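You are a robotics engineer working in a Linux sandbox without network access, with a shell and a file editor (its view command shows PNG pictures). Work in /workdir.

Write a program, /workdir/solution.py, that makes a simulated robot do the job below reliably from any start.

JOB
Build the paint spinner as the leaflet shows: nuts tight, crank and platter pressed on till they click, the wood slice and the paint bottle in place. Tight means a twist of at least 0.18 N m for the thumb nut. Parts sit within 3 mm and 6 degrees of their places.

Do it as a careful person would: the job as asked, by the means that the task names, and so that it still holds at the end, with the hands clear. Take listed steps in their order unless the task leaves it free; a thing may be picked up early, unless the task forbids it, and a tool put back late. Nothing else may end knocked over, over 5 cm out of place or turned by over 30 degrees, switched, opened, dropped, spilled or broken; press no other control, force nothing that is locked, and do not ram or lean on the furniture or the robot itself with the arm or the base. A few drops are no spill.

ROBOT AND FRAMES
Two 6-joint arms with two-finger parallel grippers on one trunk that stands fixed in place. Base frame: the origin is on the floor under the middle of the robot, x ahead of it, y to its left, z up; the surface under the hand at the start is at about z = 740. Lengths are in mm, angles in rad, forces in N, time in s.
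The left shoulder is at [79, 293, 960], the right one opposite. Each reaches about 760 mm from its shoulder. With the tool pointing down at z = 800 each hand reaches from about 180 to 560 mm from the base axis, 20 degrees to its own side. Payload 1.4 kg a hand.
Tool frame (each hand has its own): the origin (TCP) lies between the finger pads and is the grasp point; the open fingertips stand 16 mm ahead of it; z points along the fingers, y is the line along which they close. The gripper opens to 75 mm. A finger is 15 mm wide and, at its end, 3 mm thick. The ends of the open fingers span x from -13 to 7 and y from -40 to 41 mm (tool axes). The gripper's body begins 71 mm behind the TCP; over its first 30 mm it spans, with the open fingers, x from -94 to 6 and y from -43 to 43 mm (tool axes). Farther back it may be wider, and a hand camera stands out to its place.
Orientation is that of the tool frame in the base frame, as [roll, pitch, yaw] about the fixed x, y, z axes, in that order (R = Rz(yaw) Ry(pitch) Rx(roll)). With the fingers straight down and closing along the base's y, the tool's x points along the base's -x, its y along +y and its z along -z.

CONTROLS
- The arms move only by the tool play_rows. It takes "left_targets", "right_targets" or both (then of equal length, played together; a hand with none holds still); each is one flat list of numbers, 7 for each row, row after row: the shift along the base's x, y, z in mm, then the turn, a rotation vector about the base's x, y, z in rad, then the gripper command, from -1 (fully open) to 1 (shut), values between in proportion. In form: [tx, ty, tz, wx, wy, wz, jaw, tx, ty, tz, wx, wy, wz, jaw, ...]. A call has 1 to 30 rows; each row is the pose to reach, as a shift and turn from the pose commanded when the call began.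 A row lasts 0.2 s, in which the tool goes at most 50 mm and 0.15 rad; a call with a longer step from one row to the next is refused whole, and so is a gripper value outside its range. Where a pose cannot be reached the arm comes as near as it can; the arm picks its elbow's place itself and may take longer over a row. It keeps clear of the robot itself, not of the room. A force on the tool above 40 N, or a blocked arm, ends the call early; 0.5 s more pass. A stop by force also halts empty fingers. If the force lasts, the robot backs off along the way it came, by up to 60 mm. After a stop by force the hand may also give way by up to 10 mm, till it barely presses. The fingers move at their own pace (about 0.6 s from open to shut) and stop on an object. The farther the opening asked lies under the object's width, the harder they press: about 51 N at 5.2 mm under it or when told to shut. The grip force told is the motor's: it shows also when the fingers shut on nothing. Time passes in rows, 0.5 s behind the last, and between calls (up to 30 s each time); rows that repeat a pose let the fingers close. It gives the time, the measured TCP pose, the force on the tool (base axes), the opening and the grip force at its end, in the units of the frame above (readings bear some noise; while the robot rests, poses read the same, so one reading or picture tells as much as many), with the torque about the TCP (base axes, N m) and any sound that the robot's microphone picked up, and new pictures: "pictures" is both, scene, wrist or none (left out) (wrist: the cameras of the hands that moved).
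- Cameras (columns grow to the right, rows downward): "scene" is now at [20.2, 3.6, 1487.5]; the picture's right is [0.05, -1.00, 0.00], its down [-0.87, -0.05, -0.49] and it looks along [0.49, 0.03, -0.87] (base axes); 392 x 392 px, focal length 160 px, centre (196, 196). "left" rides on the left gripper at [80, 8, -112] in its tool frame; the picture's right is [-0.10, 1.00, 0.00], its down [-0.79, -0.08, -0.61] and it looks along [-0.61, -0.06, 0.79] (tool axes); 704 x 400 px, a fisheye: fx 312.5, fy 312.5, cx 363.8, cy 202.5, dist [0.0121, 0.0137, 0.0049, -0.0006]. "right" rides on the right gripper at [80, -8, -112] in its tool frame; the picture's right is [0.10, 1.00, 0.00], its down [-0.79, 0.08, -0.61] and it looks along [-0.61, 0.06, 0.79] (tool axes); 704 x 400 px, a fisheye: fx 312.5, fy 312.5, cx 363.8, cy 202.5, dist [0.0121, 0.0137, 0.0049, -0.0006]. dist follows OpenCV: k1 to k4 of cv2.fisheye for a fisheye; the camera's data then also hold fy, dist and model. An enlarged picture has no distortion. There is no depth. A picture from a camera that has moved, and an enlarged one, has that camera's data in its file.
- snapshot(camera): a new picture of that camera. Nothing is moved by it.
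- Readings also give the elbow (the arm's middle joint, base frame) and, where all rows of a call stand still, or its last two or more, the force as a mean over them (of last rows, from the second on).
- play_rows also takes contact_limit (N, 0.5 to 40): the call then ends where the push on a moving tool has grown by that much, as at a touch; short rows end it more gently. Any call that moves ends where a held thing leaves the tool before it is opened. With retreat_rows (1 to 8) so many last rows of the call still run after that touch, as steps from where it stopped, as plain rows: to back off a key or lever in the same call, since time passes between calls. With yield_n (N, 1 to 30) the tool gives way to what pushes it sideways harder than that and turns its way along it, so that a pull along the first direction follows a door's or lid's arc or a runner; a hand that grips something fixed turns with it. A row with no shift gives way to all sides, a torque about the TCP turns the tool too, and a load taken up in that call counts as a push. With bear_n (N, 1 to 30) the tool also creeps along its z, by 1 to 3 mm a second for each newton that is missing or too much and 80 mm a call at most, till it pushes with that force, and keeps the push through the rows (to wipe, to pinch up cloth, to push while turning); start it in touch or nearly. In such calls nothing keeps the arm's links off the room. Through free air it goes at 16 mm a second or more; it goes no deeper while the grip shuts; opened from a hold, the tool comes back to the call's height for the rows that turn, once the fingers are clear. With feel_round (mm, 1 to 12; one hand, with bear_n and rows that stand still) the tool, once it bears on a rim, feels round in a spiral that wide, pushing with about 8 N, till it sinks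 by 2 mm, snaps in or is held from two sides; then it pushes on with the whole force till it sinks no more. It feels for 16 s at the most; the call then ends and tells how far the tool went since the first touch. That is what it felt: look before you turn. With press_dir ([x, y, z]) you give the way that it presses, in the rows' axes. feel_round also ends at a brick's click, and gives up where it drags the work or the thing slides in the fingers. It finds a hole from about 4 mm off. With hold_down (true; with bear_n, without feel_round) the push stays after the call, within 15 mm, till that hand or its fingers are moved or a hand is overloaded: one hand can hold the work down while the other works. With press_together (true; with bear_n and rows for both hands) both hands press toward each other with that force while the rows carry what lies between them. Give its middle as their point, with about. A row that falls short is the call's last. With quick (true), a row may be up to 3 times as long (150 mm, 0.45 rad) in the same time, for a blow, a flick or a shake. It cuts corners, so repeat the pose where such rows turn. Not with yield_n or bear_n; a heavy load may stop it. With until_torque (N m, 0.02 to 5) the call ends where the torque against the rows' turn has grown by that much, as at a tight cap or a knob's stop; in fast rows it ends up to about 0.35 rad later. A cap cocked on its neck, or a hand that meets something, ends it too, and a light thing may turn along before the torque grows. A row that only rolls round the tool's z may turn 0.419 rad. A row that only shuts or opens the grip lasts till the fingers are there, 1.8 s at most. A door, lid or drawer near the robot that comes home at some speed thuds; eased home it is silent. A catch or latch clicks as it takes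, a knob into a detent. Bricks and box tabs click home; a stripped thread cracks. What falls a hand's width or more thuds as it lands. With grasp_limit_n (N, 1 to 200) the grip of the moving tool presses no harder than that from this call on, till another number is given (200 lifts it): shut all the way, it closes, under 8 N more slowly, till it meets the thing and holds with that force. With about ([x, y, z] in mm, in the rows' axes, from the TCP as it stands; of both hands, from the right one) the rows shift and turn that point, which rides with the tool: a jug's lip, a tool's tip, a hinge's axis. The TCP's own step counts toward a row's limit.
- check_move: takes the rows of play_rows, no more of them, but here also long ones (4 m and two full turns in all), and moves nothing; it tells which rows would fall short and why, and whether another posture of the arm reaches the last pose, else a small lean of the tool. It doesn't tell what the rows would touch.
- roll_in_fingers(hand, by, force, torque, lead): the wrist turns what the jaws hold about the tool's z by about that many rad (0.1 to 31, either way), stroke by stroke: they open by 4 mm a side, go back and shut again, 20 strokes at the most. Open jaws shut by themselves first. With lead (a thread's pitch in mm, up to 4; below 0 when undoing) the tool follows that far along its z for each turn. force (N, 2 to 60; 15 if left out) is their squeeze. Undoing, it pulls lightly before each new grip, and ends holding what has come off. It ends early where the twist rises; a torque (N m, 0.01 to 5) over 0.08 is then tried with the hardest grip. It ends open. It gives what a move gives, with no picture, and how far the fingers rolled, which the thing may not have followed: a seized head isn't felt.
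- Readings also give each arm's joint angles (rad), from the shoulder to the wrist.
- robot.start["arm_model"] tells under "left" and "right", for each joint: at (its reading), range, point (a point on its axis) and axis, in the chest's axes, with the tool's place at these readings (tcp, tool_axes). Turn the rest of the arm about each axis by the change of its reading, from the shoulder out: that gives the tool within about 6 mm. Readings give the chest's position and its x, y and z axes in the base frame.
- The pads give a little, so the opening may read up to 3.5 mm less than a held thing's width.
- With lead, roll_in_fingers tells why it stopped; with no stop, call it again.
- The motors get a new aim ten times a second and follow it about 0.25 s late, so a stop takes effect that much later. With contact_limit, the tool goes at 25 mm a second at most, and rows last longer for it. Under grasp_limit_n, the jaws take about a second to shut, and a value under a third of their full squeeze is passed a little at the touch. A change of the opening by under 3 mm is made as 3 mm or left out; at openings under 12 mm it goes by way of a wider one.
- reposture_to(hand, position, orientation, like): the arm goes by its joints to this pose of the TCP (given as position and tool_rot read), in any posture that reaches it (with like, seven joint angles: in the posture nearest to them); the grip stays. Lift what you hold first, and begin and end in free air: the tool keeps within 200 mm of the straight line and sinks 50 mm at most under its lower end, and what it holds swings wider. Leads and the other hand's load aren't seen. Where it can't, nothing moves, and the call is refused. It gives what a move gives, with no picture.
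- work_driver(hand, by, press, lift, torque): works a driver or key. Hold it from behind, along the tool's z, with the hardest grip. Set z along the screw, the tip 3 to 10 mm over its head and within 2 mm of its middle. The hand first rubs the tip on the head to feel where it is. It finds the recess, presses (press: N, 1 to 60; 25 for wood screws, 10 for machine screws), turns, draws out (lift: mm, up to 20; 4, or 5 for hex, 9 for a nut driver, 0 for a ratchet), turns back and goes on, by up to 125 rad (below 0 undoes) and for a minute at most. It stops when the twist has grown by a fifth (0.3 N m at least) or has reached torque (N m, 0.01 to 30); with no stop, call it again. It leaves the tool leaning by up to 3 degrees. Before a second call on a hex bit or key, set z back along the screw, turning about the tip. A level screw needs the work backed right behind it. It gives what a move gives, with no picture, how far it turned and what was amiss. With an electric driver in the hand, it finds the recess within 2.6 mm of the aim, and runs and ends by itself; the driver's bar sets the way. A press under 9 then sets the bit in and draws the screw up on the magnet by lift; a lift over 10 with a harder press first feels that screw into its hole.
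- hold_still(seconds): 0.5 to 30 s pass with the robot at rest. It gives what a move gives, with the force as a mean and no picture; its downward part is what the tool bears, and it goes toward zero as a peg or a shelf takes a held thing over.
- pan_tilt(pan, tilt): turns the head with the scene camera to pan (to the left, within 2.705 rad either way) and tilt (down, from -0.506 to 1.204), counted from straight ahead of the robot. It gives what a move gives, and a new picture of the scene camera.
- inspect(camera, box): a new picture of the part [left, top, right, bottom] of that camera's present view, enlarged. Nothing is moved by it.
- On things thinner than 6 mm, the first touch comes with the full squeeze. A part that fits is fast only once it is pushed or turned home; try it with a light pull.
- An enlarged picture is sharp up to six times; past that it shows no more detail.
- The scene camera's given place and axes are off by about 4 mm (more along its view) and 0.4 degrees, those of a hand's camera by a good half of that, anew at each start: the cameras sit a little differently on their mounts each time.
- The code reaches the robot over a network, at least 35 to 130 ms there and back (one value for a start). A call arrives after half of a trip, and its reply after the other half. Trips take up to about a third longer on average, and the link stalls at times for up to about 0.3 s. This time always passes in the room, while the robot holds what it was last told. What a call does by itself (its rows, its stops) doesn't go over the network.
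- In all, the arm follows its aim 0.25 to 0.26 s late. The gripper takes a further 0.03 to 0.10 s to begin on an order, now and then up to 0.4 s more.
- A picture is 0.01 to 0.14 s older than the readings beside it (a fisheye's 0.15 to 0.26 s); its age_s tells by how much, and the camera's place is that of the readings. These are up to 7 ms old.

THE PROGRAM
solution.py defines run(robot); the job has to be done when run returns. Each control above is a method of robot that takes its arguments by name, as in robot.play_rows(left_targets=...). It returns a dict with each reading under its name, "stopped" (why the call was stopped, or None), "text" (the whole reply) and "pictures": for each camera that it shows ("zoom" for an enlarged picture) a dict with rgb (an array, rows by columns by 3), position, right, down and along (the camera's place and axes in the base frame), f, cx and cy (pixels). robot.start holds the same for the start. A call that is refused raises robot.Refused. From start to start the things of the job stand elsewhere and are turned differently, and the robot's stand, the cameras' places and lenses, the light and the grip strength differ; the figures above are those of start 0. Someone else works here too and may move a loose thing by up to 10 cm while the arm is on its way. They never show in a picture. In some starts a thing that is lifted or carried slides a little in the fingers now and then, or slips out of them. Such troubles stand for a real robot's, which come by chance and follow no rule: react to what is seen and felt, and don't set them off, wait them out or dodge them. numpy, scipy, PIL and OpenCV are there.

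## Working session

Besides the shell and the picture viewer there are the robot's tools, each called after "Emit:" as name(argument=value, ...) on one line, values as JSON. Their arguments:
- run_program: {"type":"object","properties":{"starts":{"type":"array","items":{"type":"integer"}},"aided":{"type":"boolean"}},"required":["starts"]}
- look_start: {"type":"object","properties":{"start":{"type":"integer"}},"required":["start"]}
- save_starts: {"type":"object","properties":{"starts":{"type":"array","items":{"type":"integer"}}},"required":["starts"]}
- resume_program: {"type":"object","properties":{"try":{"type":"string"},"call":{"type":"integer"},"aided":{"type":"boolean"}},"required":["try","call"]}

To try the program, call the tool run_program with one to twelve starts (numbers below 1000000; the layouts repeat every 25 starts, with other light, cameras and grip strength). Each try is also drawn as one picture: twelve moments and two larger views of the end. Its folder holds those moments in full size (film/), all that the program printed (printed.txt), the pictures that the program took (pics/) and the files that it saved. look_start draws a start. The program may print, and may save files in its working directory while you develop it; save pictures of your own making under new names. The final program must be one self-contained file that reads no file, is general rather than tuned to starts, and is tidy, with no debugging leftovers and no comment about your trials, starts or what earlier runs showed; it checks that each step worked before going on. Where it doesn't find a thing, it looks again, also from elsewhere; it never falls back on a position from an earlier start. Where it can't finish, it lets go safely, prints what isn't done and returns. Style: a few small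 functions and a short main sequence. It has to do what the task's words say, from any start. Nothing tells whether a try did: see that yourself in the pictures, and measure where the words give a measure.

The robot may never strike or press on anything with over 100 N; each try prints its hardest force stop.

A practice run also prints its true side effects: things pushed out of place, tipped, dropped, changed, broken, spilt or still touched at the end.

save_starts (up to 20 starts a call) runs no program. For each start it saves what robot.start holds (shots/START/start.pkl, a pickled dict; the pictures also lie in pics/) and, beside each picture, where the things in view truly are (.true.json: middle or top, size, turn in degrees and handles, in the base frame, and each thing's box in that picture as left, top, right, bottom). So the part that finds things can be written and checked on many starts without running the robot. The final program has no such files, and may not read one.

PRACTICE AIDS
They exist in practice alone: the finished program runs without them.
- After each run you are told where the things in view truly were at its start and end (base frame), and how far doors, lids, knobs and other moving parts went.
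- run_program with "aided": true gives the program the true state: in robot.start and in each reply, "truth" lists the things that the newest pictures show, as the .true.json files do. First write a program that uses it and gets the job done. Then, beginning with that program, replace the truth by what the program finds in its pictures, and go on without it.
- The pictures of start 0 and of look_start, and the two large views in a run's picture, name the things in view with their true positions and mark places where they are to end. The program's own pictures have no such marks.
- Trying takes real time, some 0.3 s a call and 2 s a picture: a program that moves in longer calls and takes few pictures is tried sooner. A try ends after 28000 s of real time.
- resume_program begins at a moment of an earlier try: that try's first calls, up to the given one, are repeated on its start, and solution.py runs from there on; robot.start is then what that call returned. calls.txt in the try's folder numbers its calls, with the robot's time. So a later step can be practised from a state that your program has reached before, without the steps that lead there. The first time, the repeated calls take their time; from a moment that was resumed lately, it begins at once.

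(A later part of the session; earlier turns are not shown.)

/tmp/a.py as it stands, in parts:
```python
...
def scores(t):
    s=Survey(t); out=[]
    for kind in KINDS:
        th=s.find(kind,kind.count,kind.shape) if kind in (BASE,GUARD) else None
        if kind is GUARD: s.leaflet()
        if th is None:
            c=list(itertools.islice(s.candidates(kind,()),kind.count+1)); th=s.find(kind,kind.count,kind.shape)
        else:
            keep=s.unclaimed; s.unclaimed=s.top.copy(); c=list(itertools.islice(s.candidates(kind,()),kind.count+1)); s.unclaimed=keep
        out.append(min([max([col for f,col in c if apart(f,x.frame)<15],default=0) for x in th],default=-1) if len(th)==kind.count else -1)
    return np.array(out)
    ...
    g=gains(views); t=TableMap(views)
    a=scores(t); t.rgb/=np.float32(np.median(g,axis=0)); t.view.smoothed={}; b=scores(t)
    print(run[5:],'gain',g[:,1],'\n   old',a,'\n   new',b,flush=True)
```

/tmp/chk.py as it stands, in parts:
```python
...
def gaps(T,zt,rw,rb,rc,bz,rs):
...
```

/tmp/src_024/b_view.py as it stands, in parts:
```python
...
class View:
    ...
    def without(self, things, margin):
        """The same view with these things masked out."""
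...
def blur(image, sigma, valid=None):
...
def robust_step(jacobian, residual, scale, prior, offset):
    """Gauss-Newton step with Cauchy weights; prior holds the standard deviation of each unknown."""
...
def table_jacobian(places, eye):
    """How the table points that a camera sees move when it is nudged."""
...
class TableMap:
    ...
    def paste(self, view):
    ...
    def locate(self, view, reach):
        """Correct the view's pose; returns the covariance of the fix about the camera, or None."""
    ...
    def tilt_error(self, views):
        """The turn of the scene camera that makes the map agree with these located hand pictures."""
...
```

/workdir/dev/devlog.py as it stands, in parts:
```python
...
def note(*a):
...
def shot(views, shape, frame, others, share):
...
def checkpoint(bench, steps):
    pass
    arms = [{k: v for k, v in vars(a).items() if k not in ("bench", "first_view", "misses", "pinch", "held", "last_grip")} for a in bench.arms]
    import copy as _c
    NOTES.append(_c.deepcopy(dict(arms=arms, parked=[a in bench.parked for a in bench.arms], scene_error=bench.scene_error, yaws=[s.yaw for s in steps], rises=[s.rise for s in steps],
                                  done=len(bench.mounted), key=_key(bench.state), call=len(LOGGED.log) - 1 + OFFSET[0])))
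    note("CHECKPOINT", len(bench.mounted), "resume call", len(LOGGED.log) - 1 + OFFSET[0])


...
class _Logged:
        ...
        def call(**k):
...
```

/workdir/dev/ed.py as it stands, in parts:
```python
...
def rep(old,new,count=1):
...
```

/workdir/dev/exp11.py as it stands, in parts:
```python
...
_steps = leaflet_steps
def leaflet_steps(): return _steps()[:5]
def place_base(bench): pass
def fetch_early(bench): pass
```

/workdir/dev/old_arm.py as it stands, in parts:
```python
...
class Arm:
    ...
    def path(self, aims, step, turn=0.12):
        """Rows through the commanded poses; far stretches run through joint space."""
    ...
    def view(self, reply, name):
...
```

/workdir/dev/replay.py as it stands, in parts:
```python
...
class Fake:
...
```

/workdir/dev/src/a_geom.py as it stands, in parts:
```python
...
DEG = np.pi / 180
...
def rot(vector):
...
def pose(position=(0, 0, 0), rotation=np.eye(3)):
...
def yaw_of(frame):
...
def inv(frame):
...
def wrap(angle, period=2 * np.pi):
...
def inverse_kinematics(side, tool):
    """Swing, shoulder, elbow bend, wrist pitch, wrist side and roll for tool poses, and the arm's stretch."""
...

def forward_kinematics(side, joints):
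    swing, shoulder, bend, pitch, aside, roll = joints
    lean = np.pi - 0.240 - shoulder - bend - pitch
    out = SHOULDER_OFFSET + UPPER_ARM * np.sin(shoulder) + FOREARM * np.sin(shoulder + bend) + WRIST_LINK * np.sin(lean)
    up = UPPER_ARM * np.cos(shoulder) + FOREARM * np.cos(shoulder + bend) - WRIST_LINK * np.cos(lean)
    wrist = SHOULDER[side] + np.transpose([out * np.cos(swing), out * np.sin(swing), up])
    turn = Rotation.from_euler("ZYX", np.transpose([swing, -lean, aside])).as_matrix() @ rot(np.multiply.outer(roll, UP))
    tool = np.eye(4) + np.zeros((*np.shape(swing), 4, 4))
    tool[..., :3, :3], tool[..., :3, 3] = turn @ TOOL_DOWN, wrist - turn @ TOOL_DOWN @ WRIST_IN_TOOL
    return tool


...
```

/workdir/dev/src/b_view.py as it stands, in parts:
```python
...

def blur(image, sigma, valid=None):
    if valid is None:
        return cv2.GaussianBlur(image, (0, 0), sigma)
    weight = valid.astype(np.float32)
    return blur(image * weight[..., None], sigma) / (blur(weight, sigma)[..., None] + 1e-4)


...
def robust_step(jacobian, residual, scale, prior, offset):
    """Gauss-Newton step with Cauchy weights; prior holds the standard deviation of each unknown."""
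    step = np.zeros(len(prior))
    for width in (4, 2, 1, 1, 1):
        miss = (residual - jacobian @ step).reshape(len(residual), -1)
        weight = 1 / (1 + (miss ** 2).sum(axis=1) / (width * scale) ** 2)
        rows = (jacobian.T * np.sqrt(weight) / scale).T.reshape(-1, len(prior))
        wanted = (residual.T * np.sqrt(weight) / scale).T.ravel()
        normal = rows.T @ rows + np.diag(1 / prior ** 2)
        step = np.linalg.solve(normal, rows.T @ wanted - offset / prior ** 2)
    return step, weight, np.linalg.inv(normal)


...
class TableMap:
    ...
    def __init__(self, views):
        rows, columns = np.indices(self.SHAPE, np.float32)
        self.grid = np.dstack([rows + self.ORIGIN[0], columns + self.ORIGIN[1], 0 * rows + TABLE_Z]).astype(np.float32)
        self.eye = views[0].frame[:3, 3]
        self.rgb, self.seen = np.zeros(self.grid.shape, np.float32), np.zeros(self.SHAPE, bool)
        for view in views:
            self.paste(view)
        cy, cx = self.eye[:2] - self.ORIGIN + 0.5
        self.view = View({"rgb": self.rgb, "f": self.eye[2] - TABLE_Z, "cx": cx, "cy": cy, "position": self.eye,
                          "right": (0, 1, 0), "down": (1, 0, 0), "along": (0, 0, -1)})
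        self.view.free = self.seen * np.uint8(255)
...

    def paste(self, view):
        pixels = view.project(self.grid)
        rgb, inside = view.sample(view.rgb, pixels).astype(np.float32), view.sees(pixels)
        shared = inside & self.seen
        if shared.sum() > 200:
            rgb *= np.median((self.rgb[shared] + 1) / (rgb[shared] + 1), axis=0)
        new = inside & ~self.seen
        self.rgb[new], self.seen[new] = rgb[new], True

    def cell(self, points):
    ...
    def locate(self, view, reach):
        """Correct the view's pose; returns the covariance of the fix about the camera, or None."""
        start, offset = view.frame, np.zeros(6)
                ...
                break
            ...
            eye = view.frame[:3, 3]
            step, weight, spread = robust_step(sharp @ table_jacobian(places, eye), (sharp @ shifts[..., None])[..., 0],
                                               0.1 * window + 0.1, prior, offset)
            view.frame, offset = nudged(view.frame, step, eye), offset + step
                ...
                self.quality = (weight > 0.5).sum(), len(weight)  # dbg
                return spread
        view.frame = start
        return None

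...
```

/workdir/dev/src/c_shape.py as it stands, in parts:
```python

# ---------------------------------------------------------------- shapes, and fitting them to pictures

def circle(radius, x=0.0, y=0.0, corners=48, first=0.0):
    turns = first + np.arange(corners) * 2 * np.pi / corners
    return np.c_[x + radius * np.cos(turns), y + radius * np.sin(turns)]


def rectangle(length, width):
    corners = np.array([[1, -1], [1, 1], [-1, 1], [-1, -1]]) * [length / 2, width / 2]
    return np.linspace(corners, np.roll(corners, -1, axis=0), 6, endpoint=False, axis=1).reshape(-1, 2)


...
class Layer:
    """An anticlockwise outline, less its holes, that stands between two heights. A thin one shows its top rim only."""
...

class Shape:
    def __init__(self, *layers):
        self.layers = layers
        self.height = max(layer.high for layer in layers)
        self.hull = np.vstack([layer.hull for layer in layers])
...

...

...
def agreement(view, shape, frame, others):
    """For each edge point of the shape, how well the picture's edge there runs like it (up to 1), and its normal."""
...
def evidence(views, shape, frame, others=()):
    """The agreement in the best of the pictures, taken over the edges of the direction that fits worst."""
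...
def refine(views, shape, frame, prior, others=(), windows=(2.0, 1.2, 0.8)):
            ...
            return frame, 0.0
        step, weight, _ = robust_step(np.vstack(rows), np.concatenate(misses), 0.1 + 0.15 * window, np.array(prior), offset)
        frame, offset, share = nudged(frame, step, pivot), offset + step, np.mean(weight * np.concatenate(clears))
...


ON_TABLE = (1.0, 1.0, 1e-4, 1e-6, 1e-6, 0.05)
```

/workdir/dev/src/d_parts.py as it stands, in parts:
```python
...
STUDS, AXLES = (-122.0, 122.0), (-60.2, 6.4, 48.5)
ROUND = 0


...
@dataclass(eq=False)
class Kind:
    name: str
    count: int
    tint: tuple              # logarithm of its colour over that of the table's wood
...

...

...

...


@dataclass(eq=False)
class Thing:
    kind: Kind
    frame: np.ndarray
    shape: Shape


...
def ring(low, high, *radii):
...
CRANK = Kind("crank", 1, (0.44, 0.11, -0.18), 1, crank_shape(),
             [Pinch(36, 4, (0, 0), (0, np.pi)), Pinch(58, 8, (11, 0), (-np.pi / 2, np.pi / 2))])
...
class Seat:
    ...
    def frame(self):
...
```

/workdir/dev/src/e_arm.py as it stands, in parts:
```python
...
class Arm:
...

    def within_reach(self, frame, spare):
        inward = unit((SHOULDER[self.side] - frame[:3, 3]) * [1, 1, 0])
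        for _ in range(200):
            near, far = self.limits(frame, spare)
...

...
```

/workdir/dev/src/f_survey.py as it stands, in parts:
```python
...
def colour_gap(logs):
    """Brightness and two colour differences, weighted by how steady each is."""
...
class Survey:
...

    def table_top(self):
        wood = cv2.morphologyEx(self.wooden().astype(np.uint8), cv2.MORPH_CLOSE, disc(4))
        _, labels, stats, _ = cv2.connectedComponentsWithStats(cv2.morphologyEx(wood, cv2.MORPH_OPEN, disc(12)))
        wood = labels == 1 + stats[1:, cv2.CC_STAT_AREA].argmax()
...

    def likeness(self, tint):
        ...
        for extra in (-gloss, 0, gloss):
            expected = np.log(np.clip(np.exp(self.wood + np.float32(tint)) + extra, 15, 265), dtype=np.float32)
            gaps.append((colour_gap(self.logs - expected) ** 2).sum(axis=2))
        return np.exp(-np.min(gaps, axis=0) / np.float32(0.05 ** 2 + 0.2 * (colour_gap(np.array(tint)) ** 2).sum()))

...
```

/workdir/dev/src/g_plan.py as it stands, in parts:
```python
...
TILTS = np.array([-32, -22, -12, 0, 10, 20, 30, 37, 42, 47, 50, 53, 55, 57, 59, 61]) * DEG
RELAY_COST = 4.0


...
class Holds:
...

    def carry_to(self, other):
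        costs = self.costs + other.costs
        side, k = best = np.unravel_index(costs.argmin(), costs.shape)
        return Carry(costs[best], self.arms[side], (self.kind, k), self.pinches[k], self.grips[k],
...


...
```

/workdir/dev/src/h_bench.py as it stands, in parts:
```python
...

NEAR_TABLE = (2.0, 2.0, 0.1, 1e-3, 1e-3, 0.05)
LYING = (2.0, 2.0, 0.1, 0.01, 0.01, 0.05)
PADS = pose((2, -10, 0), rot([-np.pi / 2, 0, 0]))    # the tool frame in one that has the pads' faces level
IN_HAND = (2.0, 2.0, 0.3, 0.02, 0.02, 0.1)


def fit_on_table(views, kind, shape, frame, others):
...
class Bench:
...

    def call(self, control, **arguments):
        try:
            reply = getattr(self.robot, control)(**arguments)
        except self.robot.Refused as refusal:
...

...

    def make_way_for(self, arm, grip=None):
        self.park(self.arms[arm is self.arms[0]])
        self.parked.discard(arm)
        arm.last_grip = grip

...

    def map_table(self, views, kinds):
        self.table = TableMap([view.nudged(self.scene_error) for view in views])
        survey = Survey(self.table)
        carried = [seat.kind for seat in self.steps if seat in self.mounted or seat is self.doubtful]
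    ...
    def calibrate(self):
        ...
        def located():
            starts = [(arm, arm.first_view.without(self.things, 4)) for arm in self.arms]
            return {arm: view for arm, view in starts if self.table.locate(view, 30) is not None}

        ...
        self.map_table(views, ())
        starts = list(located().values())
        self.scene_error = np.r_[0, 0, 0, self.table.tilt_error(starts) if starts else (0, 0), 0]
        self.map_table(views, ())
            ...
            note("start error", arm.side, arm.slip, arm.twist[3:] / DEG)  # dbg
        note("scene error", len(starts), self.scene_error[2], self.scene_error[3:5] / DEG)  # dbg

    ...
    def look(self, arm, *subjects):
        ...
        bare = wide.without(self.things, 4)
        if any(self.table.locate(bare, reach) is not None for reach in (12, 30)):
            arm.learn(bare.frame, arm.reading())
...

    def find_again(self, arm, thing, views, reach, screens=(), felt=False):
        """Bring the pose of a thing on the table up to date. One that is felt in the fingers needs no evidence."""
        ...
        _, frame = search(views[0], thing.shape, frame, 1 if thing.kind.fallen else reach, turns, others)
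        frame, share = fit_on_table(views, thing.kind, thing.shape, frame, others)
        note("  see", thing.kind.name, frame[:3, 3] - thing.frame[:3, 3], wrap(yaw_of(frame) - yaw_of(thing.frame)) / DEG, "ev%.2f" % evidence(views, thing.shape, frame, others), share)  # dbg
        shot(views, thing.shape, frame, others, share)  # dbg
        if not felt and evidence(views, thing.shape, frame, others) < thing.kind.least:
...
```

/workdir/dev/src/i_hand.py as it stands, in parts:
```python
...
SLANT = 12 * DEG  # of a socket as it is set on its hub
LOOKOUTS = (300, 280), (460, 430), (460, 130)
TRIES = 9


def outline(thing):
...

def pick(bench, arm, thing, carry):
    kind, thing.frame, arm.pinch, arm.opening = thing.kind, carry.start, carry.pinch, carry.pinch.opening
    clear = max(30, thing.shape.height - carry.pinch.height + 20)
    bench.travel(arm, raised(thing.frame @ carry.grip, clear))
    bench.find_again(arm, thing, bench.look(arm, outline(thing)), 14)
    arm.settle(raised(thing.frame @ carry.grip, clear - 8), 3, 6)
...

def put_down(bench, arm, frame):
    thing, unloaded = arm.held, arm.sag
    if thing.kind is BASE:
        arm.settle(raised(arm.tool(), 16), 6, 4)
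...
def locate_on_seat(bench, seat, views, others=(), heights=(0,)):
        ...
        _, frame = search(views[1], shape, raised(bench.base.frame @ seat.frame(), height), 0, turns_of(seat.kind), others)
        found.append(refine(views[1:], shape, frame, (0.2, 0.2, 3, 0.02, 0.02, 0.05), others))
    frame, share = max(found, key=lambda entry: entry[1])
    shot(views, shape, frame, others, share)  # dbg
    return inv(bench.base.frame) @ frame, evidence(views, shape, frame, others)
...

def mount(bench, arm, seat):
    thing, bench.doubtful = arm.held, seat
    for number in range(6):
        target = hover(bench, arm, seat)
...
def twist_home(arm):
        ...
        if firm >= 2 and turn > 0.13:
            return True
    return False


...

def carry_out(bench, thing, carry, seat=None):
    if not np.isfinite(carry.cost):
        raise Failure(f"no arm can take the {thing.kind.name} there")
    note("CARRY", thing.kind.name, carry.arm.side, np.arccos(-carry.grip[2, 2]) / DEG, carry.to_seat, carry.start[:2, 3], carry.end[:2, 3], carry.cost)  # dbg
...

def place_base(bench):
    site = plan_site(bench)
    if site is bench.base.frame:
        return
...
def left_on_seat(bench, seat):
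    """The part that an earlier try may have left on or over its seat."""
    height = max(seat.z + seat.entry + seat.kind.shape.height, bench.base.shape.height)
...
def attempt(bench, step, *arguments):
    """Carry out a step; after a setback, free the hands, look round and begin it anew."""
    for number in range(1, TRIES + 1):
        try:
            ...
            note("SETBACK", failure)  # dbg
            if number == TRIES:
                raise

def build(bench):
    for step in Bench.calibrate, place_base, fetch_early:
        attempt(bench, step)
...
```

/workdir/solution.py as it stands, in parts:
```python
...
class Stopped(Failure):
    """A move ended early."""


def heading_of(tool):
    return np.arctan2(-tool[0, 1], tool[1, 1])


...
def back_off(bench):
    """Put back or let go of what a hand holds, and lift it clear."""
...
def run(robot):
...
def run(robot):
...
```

```bash
cd /workdir; cp -r dev/src dev/src_033; cat dev/ed.py; cat > /tmp/e.py <<'E'
exec(open('dev/ed.py').read())
rep('''        self.rgb, self.seen = np.zeros(self.grid.shape, np.float32), np.zeros(self.SHAPE, bool)
''','''        self.rgb, self.seen = np.zeros(self.grid.shape, np.float32), np.zeros(self.SHAPE, bool)
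        self.white = np.full(self.grid.shape, 255, np.float32)    # the most that each pixel's picture can show
''')
rep('''        shared = inside & self.seen
        if shared.sum() > 200:
            rgb *= np.median((self.rgb[shared] + 1) / (rgb[shared] + 1), axis=0)
        new = inside & ~self.seen
        self.rgb[new], self.seen[new] = rgb[new], True
''','''        shared, new = inside & self.seen, inside & ~self.seen
        gain = np.median((self.rgb[shared] + 1) / (rgb[shared] + 1), axis=0) if shared.sum() > 200 else 1
        self.rgb[new], self.white[new], self.seen[new] = rgb[new] * gain, 255 * gain, True
''')
rep('''            expected = np.log(np.clip(np.exp(self.wood + np.float32(tint)) + extra, 15, 265), dtype=np.float32)
''','''            expected = np.clip(np.exp(self.wood + np.float32(tint)) + extra, 15, self.table.white + 10)
''')
rep('''            gaps.append((colour_gap(self.logs - expected) ** 2).sum(axis=2))''','''            gaps.append((colour_gap(self.logs - np.log(expected, dtype=np.float32)) ** 2).sum(axis=2))''')
E
python /tmp/e.py
sed -i 's/a=scores(t); t.rgb\/=np.float32(np.median(g,axis=0)); t.view.smoothed={}; b=scores(t)/b=scores(t); t.white[:]=255; a=scores(t)/; s/apart(f,x.frame)<15/apart(f,x.frame)<25/' /tmp/a.py
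(timeout 560 python /tmp/a.py 0 > /tmp/a0.txt 2>&1 &  timeout 560 python /tmp/a.py 1 > /tmp/a1.txt 2>&1; wait); cat /tmp/a0.txt /tmp/a1.txt | sed 's/gain.*//'
```

```text
import glob
def rep(old,new,count=1):
    hits=[f for f in sorted(glob.glob('/workdir/dev/src/*.py')) if old in open(f).read()]
    assert len(hits)==1,(old[:60],hits)
    s=open(hits[0]).read(); assert count==0 or s.count(old)==count,(old[:60],s.count(old))
    open(hits[0],'w').write(s.replace(old,new))
def redef(start,end,new):
    hits=[f for f in sorted(glob.glob('/workdir/dev/src/*.py')) if start in open(f).read()]
    assert len(hits)==1,(start,hits)
    s=open(hits[0]).read(); a=s.index(start); b=s.index(end,a+1) if end else len(s)
    open(hits[0],'w').write(s[:a]+new+s[b:])
['base', 'cover', 'splas', 'large', 'platt', 'mediu', 'wood ', 'small', 'crank', 'paint', 'thumb', 'washe', 'sleev']
023_start168 
   old [0.58 0.74 0.56 0.72 0.8  0.7  0.83 0.56 0.69 0.   0.66 0.63 0.62] 
   new [0.58 0.74 0.56 0.72 0.8  0.7  0.83 0.56 0.69 0.   0.66 0.63 0.62]
023_start174 
   old [0.21 0.76 0.59 0.73 0.81 0.67 0.71 0.62 0.45 0.58 0.61 0.56 0.63] 
   new [0.43 0.76 0.59 0.72 0.81 0.67 0.85 0.62 0.5  0.58 0.61 0.57 0.63]
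024_start179 
   old [0.24 0.76 0.56 0.7  0.85 0.65 0.72 0.63 0.46 0.53 0.67 0.57 0.63] 
   new [0.42 0.77 0.56 0.69 0.85 0.65 0.79 0.63 0.57 0.53 0.67 0.58 0.63]
024_start197 
   old [0.21 0.83 0.57 0.73 0.83 0.73 0.63 0.6  0.52 0.55 0.68 0.6  0.59] 
   new [0.56 0.84 0.57 0.75 0.83 0.73 0.87 0.6  0.65 0.56 0.68 0.6  0.59]
030_start203 
   old [0.38 0.79 0.57 0.69 0.85 0.67 0.56 0.63 0.54 0.54 0.66 0.6  0.62] 
   new [0.48 0.8  0.57 0.69 0.85 0.67 0.85 0.63 0.69 0.54 0.66 0.61 0.62]
033_start213 
   old [0.57 0.72 0.49 0.73 0.8  0.71 0.88 0.54 0.69 0.46 0.61 0.63 0.63] 
   new [0.57 0.72 0.49 0.73 0.8  0.71 0.88 0.54 0.69 0.46 0.61 0.63 0.63]
033_start216 
   old [0.58 0.75 0.58 0.74 0.82 0.68 0.85 0.56 0.75 0.51 0.72 0.57 0.63] 
   new [0.58 0.75 0.58 0.74 0.82 0.68 0.85 0.56 0.75 0.51 0.72 0.57 0.63]
033_start219 
   old [0.59 0.77 0.55 0.7  0.82 0.65 0.8  0.56 0.57 0.   0.66 0.56 0.62] 
   new [0.59 0.77 0.55 0.7  0.82 0.65 0.8  0.56 0.57 0.   0.66 0.56 0.62]
['base', 'cover', 'splas', 'large', 'platt', 'mediu', 'wood ', 'small', 'crank', 'paint', 'thumb', 'washe', 'sleev']
023_start169 
   old [0.42 0.76 0.56 0.73 0.8  0.65 0.69 0.63 0.6  0.   0.61 0.6  0.6 ] 
   new [0.49 0.76 0.56 0.73 0.8  0.65 0.81 0.63 0.65 0.   0.61 0.6  0.6 ]
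024_start176 
   old [0.15 0.78 0.62 0.76 0.81 0.72 0.68 0.47 0.   0.58 0.62 0.57 0.6 ] 
   new [0.38 0.81 0.62 0.76 0.81 0.72 0.82 0.47 0.41 0.58 0.62 0.58 0.6 ]
024_start189 
   old [0.33 0.8  0.58 0.71 0.84 0.69 0.77 0.61 0.59 0.55 0.66 0.52 0.63] 
   new [0.42 0.8  0.58 0.71 0.84 0.69 0.8  0.61 0.61 0.55 0.66 0.57 0.63]
030_start200 
   old [0.4  0.73 0.55 0.75 0.82 0.76 0.85 0.59 0.6  0.   0.61 0.59 0.59] 
   new [0.4  0.73 0.55 0.75 0.82 0.76 0.85 0.59 0.6  0.   0.61 0.59 0.59]
033_start212 
   old [0.52 0.83 0.56 0.76 0.8  0.7  0.83 0.62 0.71 0.   0.65 0.6  0.64] 
   new [0.52 0.83 0.56 0.76 0.8  0.7  0.83 0.62 0.71 0.   0.65 0.6  0.64]
033_start214 
   old [0.35 0.79 0.57 0.74 0.83 0.7  0.83 0.59 0.57 0.56 0.63 0.57 0.62] 
   new [0.45 0.79 0.57 0.74 0.83 0.7  0.81 0.59 0.56 0.56 0.63 0.56 0.62]
033_start217 
   old [0.12 0.81 0.57 0.69 0.82 0.68 0.4  0.64 0.43 0.55 0.74 0.61 0.61] 
   new [0.56 0.81 0.57 0.69 0.82 0.68 0.72 0.64 0.64 0.55 0.74 0.62 0.61]
033_start220 
   old [0.56 0.81 0.54 0.69 0.81 0.65 0.87 0.61 0.7  0.44 0.59 0.59 0.61] 
   new [0.56 0.81 0.54 0.69 0.81 0.65 0.87 0.61 0.7  0.44 0.59 0.59 0.61]
```

```bash
cd /workdir; cat dev/src/*.py | grep -v '# dbg' > /tmp/t.py; wc -l /tmp/t.py; awk 'length>128{print FILENAME":"FNR": "length}' /tmp/t.py | wc -l; awk 'length>128{print FNR": "$0}' /tmp/t.py
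cat > dev/unused.py <<'E'
import ast,sys,re,collections
src=open(sys.argv[1]).read(); tree=ast.parse(src)
loads=collections.Counter(n.id for n in ast.walk(tree) if isinstance(n,ast.Name) and isinstance(n.ctx,ast.Load))
attrs=collections.Counter(n.attr for n in ast.walk(tree) if isinstance(n,ast.Attribute) and isinstance(n.ctx,ast.Load))
for n in ast.walk(tree):
    if isinstance(n,(ast.FunctionDef,ast.ClassDef)) and not loads[n.name] and not attrs[n.name] and not n.name.startswith('__'): print('unused def',n.name)
    if isinstance(n,ast.Attribute) and isinstance(n.ctx,ast.Store) and not attrs[n.attr]: print('unused attr',n.attr)
    if isinstance(n,ast.FunctionDef):
        l={m.id for m in ast.walk(n) if isinstance(m,ast.Name) and isinstance(m.ctx,ast.Load)}
        s={m.id for m in ast.walk(n) if isinstance(m,ast.Name) and isinstance(m.ctx,ast.Store)}|{a.arg for a in n.args.args}
        for v in s-l-{'_','self'}: print('unused var',n.name,v)
    if isinstance(n,(ast.Import,ast.ImportFrom)):
        for a in n.names:
            if not loads[a.asname or a.name]: print('unused import',a.name)
for n in tree.body:
    if isinstance(n,ast.Assign):
        for m in ast.walk(n):
            if isinstance(m,ast.Name) and isinstance(m.ctx,ast.Store) and not loads[m.id]: print('unused const',m.id)
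import builtins
defined={m.id for m in ast.walk(tree) if isinstance(m,ast.Name) and isinstance(m.ctx,ast.Store)}|{n.name for n in ast.walk(tree) if isinstance(n,(ast.FunctionDef,ast.ClassDef))}|{n.arg for n in ast.walk(tree) if isinstance(n,ast.arg)}|{(a.asname or a.name) for n in ast.walk(tree) if isinstance(n,(ast.Import,ast.ImportFrom)) for a in n.names}|{n.name for n in ast.walk(tree) if isinstance(n,ast.ExceptHandler)}
print('undefined',set(loads)-defined-set(dir(builtins)))
L=sorted(((n.end_lineno-n.lineno+1,n.name) for n in ast.walk(tree) if isinstance(n,ast.FunctionDef)),reverse=True); print(len(L),L[:12])
print('no docstring:',[n.name for n in ast.walk(tree) if isinstance(n,(ast.FunctionDef,ast.ClassDef)) and not ast.get_docstring(n) and n.end_lineno-n.lineno>=4 and not n.name.startswith('__')])
E
python dev/unused.py /tmp/t.py
```

```text
1937 /tmp/t.py
4
363:         self.flat = self.CELL * (cv2.distanceTransform(1 - inside, cv2.DIST_L2, 5) - cv2.distanceTransform(inside, cv2.DIST_L2, 5))
680: WHOLE_CRANK = Shape(CRANK.shape.layers[0], ring(0.8, 9, 17.9, 8.9), ring(9, 12.5, 17.5), Layer(19.5, 36, circle(7.4, 31.5)), CRANK.shape.layers[-1])
1120:             near = (np.hypot(local[..., 0], local[..., 1]) < thing.shape.radius + 15) & (local[..., 2] < thing.shape.height + 15)
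1467:                 fits.append(((agreement(views[1], kind.shape, frame, others)[0] + 0.5 * share - 0.35).sum(), share, kind, frame))
unused var leaflet_steps medium
unused var locate_on_seat share
unused def run
unused var find_again arm
unused var find_again share
undefined set()
201 [(31, 'tighten'), (30, 'matches'), (22, 'plan_tumble'), (22, 'locate'), (22, 'candidates'), (21, 'mount'), (20, 'press_home'), (20, 'play'), (20, 'fit_part'), (19, 'slant_on'), (19, 'refine'), (19, 'put_down')]
no docstring: ['forward_kinematics', 'blur', 'Shape', 'Kind', 'base_shape', 'nut_shape', 'leaflet_steps', 'pick', 'put_down', 'mount', 'carry_out', 'place_base', 'build', 'run', 'paste', 'hides', 'hides', 'within_reach', 'table_top', 'carry_to', 'call', 'map_table']
```

```bash
cd /workdir; cat > /tmp/e.py <<'E'
exec(open('dev/ed.py').read())
# header
rep('''import copy
import itertools
''','''"""Builds the paint spinner in the leaflet's order.

The scene camera maps the table and finds the parts on it by colour and outline. A hand's camera places itself on that
map by the wood's grain, which corrects the arm's readings, and fits the outlines anew before each grip and each
seating. Every step is checked in a picture or by feel; after a setback the robot looks round and begins the step anew.
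The main sequence is build(), at the end. Lengths are in mm, angles in rad, forces in N.
"""
import copy
import itertools
''')
rep('''def forward_kinematics(side, joints):
''','''def forward_kinematics(side, joints):
    """The tool's poses at joints as inverse_kinematics() gives them."""
''')
rep('''def blur(image, sigma, valid=None):
''','''def blur(image, sigma, valid=None):
    """Gaussian blur, over the valid pixels only where these are given."""
''')
# locate: yes or no
rep('''    """Gauss-Newton step with Cauchy weights; prior holds the standard deviation of each unknown."""''',
    '''    """Gauss-Newton step and its Cauchy weights; prior holds the standard deviation of each unknown."""''')
rep('''    return step, weight, np.linalg.inv(normal)
''','''    return step, weight
''')
rep('''        """Correct the view's pose; returns the covariance of the fix about the camera, or None."""''',
    '''        """Correct the view's pose, which may be off by up to reach on the table. False where that fails."""''')
rep('''            step, weight, spread = robust_step(sharp @ table_jacobian(places, eye), (sharp @ shifts[..., None])[..., 0],
                                               0.1 * window + 0.1, prior, offset)''',
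'''            step, weight = robust_step(sharp @ table_jacobian(places, eye), (sharp @ shifts[..., None])[..., 0],
                                       0.1 * window + 0.1, prior, offset)''')
rep('''                return spread
        view.frame = start
        return None''','''                return True
        view.frame = start
        return False''')
rep('''        step, weight, _ = robust_step(np.vstack(rows), np.concatenate(misses)''','''        step, weight = robust_step(np.vstack(rows), np.concatenate(misses)''')
rep('''            starts = [(arm, arm.first_view.without(self.things, 4)) for arm in self.arms]
            return {arm: view for arm, view in starts if self.table.locate(view, 30) is not None}''',
'''            bare = {arm: arm.first_view.without(self.things, 4) for arm in self.arms}
            return {arm: view for arm, view in bare.items() if self.table.locate(view, 30)}''')
rep('''        starts = list(located().values())
        self.scene_error = np.r_[0, 0, 0, self.table.tilt_error(starts) if starts else (0, 0), 0]''',
'''        close_ups = list(located().values())
        self.scene_error = np.r_[0, 0, 0, self.table.tilt_error(close_ups) if close_ups else (0, 0), 0]''')
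rep('''note("scene error", len(starts),''','''note("scene error", len(close_ups),''')
rep('''        if any(self.table.locate(bare, reach) is not None for reach in (12, 30)):''','''        if self.table.locate(bare, 12) or self.table.locate(bare, 30):''')
rep('''    def paste(self, view):
''','''    def paste(self, view):
        """Add what a picture shows beyond the map so far, matched to it in brightness."""
''')
# shapes
rep('''        self.flat = self.CELL * (cv2.distanceTransform(1 - inside, cv2.DIST_L2, 5) - cv2.distanceTransform(inside, cv2.DIST_L2, 5))
''','''        outer, inner = (cv2.distanceTransform(mask, cv2.DIST_L2, 5) for mask in (1 - inside, inside))
        self.flat = self.CELL * (outer - inner)
''')
rep('''class Shape:
    def __init__''','''class Shape:
    """A solid made of layers, in a frame on its underside."""

    def __init__''')
rep('''

ON_TABLE = (1.0, 1.0, 1e-4, 1e-6, 1e-6, 0.05)
''','')
rep('''# ---------------------------------------------------------------- shapes, and fitting them to pictures

''','''# ---------------------------------------------------------------- shapes, and fitting them to pictures

# How freely a fit may shift and turn a shape.
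ON_TABLE = (1.0, 1.0, 1e-4, 1e-6, 1e-6, 0.05)
NEAR_TABLE = (2.0, 2.0, 0.1, 1e-3, 1e-3, 0.05)
LYING = (2.0, 2.0, 0.1, 0.01, 0.01, 0.05)
IN_HAND = (2.0, 2.0, 0.3, 0.02, 0.02, 0.1)
ON_PIN = (0.2, 0.2, 3, 0.02, 0.02, 0.05)


''')
rep('''NEAR_TABLE = (2.0, 2.0, 0.1, 1e-3, 1e-3, 0.05)
LYING = (2.0, 2.0, 0.1, 0.01, 0.01, 0.05)
PADS = pose((2, -10, 0), rot([-np.pi / 2, 0, 0]))    # the tool frame in one that has the pads' faces level
IN_HAND = (2.0, 2.0, 0.3, 0.02, 0.02, 0.1)
''','''PADS = pose((2, -10, 0), rot([-np.pi / 2, 0, 0]))    # the tool frame in one that has the pads' faces level
''')
rep('''frame, (0.2, 0.2, 3, 0.02, 0.02, 0.05), others))''','''frame, ON_PIN, others))''')
rep('''ROUND = 0
''','''ROUND = 0    # the symmetry of a thing that looks the same at any turn
''')
rep('''class Kind:
    name: str''','''class Kind:
    """A kind of part: how it looks and how it is gripped."""
    name: str''')
rep('''class Thing:
    kind: Kind''','''class Thing:
    """Something on the table; a mere obstacle has no kind."""
    kind: Kind''')
rep('''ring(9, 12.5, 17.5), Layer(19.5, 36, circle(7.4, 31.5)), CRANK.shape.layers[-1])''','''ring(9, 12.5, 17.5),
                    Layer(19.5, 36, circle(7.4, 31.5)), CRANK.shape.layers[-1])''')
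rep('''def leaflet_steps():
    large, medium, small = AXLES''','''def leaflet_steps():
    """The seats in the order in which they are filled."""
    large, _, small = AXLES''')
rep('''    def within_reach(self, frame, spare):
''','''    def within_reach(self, frame, spare):
        """The pose, shifted as little as it takes for the arm to reach it."""
''')
rep('''    def table_top(self):
''','''    def table_top(self):
        """The map's cells that lie on the table."""
''')
rep('''            near = (np.hypot(local[..., 0], local[..., 1]) < thing.shape.radius + 15) & (local[..., 2] < thing.shape.height + 15)
''','''            near = np.hypot(local[..., 0], local[..., 1]) < thing.shape.radius + 15
            near &= local[..., 2] < thing.shape.height + 15
''')
rep('''    def carry_to(self, other):
''','''    def carry_to(self, other):
        """The cheapest arm and grip that serve both poses."""
''')
rep('''RELAY_COST = 4.0
''','''RELAY_COST = 4.0    # of setting a thing down on the way
''')
rep('''    def call(self, control, **arguments):
''','''    def call(self, control, **arguments):
        """Use a control of the robot, keep its readings and listen for a click."""
''')
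rep('''    def map_table(self, views, kinds):
''','''    def map_table(self, views, kinds):
        """Make a new map, and find on it the base, the tall things and the loose parts of these kinds."""
''')
rep('''    def make_way_for(self, arm, grip=None):
''','''    def make_way_for(self, arm, grip=None):
        """Park the other arm, and note the grip that this one is about to use."""
''')
rep('''                fits.append(((agreement(views[1], kind.shape, frame, others)[0] + 0.5 * share - 0.35).sum(), share, kind, frame))
''','''                score = (agreement(views[1], kind.shape, frame, others)[0] + 0.5 * share - 0.35).sum()
                fits.append((score, share, kind, frame))
''')
rep('''    def find_again(self, arm, thing, views,''','''    def find_again(self, thing, views,''')
rep('''bench.find_again(arm, ''','''bench.find_again(''',0)
rep('''        frame, share = fit_on_table(views, thing.kind, thing.shape, frame, others)
        note("  see", thing.kind.name, frame[:3, 3] - thing.frame[:3, 3], wrap(yaw_of(frame) - yaw_of(thing.frame)) / DEG, "ev%.2f" % evidence(views, thing.shape, frame, others), share)  # dbg
        shot(views, thing.shape, frame, others, share)  # dbg''','''        frame, _ = fit_on_table(views, thing.kind, thing.shape, frame, others)
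        note("  see", thing.kind.name, frame[:3, 3] - thing.frame[:3, 3], wrap(yaw_of(frame) - yaw_of(thing.frame)) / DEG, "ev%.2f" % evidence(views, thing.shape, frame, others), _)  # dbg
        shot(views, thing.shape, frame, others, _)  # dbg''')
rep('''    frame, share = max(found, key=lambda entry: entry[1])
    shot(views, shape, frame, others, share)  # dbg''','''    frame, _ = max(found, key=lambda entry: entry[1])
    shot(views, shape, frame, others, _)  # dbg''')
# handling
rep('''LOOKOUTS = (300, 280), (460, 430), (460, 130)
TRIES = 9
''','''LOOKOUTS = (300, 280), (460, 430), (460, 130)    # from where the left hand's camera searches; mirrored for the right
ATTEMPTS = 9      # at one step
''')
rep('''    for number in range(1, TRIES + 1):''','''    for number in range(1, ATTEMPTS + 1):''')
rep('''            if number == TRIES:''','''            if number == ATTEMPTS:''')
rep('''def pick(bench, arm, thing, carry):
''','''def pick(bench, arm, thing, carry):
    """Close in on a thing, looking at it on the way, grip it and measure how it lies in the hand."""
''')
rep('''def put_down(bench, arm, frame):
''','''def put_down(bench, arm, frame):
    """Set the held thing on the table at this pose and see where it stands."""
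''')
rep('''def mount(bench, arm, seat):
''','''def mount(bench, arm, seat):
    """Put the held part on its seat, let go and see that it sits there."""
''')
rep('''def carry_out(bench, thing, carry, seat=None):
''','''def carry_out(bench, thing, carry, seat=None):
    """Take a thing to its seat, or to another spot on the table, as planned."""
''')
rep('''def place_base(bench):
''','''def place_base(bench):
    """Bring the base nearer where the arms do not reach all its pins well."""
''')
rep('''    """The part that an earlier try may have left on or over its seat."""''','''    """The part that lies on or over a seat after a setback, or None."""''')
rep('''def build(bench):
''','''# ---------------------------------------------------------------- the job

def build(bench):
    """Find the parts and make room, then fit them one by one; nuts are tightened and push fits pressed home."""
''')
E
python /tmp/e.py; cat dev/src/*.py | grep -v '# dbg' > /tmp/t.py; python dev/unused.py /tmp/t.py; awk 'length>128{print FNR": "$0}' /tmp/t.py; tail -60 /tmp/t.py
```

```text
unused def run
undefined set()
201 [(31, 'tighten'), (30, 'matches'), (22, 'plan_tumble'), (22, 'mount'), (22, 'locate'), (22, 'candidates'), (20, 'put_down'), (20, 'press_home'), (20, 'play'), (20, 'fit_part'), (19, 'slant_on'), (19, 'refine')]
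no docstring: ['base_shape', 'nut_shape', 'run', 'hides', 'hides']


def back_off(bench):
    """Put back or let go of what a hand holds, and lift it clear."""
    for arm in set(bench.arms) - bench.parked:
        arm.start_from_here()
        arm.misses[arm.last_grip] += 1
        arm.sag = arm.sag.clip(-0.004, 0.004)
        if arm.held and arm.holds():
            bench.doubtful = None
            arm.move(raised(arm.tool(), 10 if arm.held.kind is BASE else 30), step=5)
            put_down(bench, arm, arm.source)
        else:
            bench.dropped |= {arm.held.kind.part} if arm.held else set()
            arm.held = None
            arm.set_jaw(max(arm.opening, min(75, arm.told("width") + 14)))
            arm.move(raised(arm.tool(), 40), step=8)


def attempt(bench, step, *arguments):
    """Carry out a step; after a setback, free the hands, look round and begin it anew."""
    for number in range(1, ATTEMPTS + 1):
        try:
            if number > 1:
                back_off(bench)
                bench.survey()
                stand_up(bench)
            return step(bench, *arguments)
        except Failure as failure:
            print(f"Setback: {failure}")
            if number == ATTEMPTS:
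                raise


# ---------------------------------------------------------------- the job

def build(bench):
    """Find the parts and make room, then fit them one by one; nuts are tightened and push fits pressed home."""
    for step in Bench.calibrate, place_base, fetch_early:
        attempt(bench, step)
    for seat in bench.steps:
        bench.clicked = False
        attempt(bench, fit_part, seat)
        if seat.rise:
            attempt(bench, tighten if seat.kind is NUT else press_home, seat)


def run(robot):
    bench = Bench(robot)
    try:
        build(bench)
        print("The paint spinner is built.")
    except Failure as failure:
        missing = ", ".join(seat.kind.name for seat in bench.steps if seat not in bench.mounted)
        print(f"Not finished: {failure}. Not fitted: {missing or 'nothing'}.")
        with suppress(Failure):
            back_off(bench)
    for arm in bench.arms:
        with suppress(Failure):
            bench.park(arm)
```

```bash
cd /workdir; cat > /tmp/e.py <<'E'
exec(open('dev/ed.py').read())
rep('''    """A move ended early."""

''','''    """A move ended early."""


SETBACKS = Failure, ValueError, IndexError, cv2.error    # the last three arise where a picture shows nothing to go by

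''')
rep('''        except Failure as failure:
            print(f"Setback''','''        except SETBACKS as failure:
            print(f"Setback''')
rep('''    except Failure as failure:
        missing =''','''    except SETBACKS as failure:
        missing =''')
rep('''        with suppress(Failure):
            back_off(bench)
    for arm in bench.arms:
        with suppress(Failure):''','''        with suppress(*SETBACKS):
            back_off(bench)
    for arm in bench.arms:
        with suppress(*SETBACKS):''')
E
python /tmp/e.py
cat > dev/final.sh <<'E'
#!/bin/sh
cd /workdir; cat dev/src/*.py | grep -v '# dbg' > solution.py; python3 -c "import solution"; python3 dev/unused.py solution.py
E
chmod +x dev/final.sh; cp solution.py dev/solution_033.py; dev/final.sh
cat > /tmp/r.py <<'E'
import sys,time,numpy as np
sys.path[:0]=['/workdir/dev','/workdir']
from replay import Fake
import solution
class F2(Fake):
    worst=0
    def __getattr__(s,name):
        inner=Fake.__getattr__(s,name)
        def call(**k):
            r=inner(**k); old=s.log[s.i][1]
            for a,v in k.items():
                if a.endswith('targets'):
                    if len(v)!=len(old[a]): print('rows differ at',s.i,len(v)//7,len(old[a])//7)
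                    else: F2.worst=max(F2.worst,np.abs(np.array(v)-old[a]).max())
            return r
        return call
F=F2(sys.argv[1]); t=time.time()
try: solution.run(F)
except SystemExit as e: print(e)
print('calls',F.i,'of',len(F.log),'worst difference',F2.worst,'time',time.time()-t)
E
(timeout 570 python /tmp/r.py runs/033_start216 > /tmp/r0.txt 2>&1 & timeout 570 python /tmp/r.py runs/033_start219 > /tmp/r1.txt 2>&1; wait); tail -n 8 /tmp/r0.txt /tmp/r1.txt
```

```text
unused def run
undefined set()
201 [(31, 'tighten'), (30, 'matches'), (22, 'plan_tumble'), (22, 'mount'), (22, 'locate'), (22, 'candidates'), (20, 'put_down'), (20, 'press_home'), (20, 'play'), (20, 'fit_part'), (19, 'slant_on'), (19, 'refine')]
no docstring: ['base_shape', 'nut_shape', 'run', 'hides', 'hides']
==> /tmp/r0.txt <==
Setback: the washer is not where it was
The paint spinner is built.
calls 1002 of 1014 worst difference 0 time 354.3809106349945

==> /tmp/r1.txt <==
The paint spinner is built.
calls 907 of 919 worst difference 0 time 328.60125851631165
```

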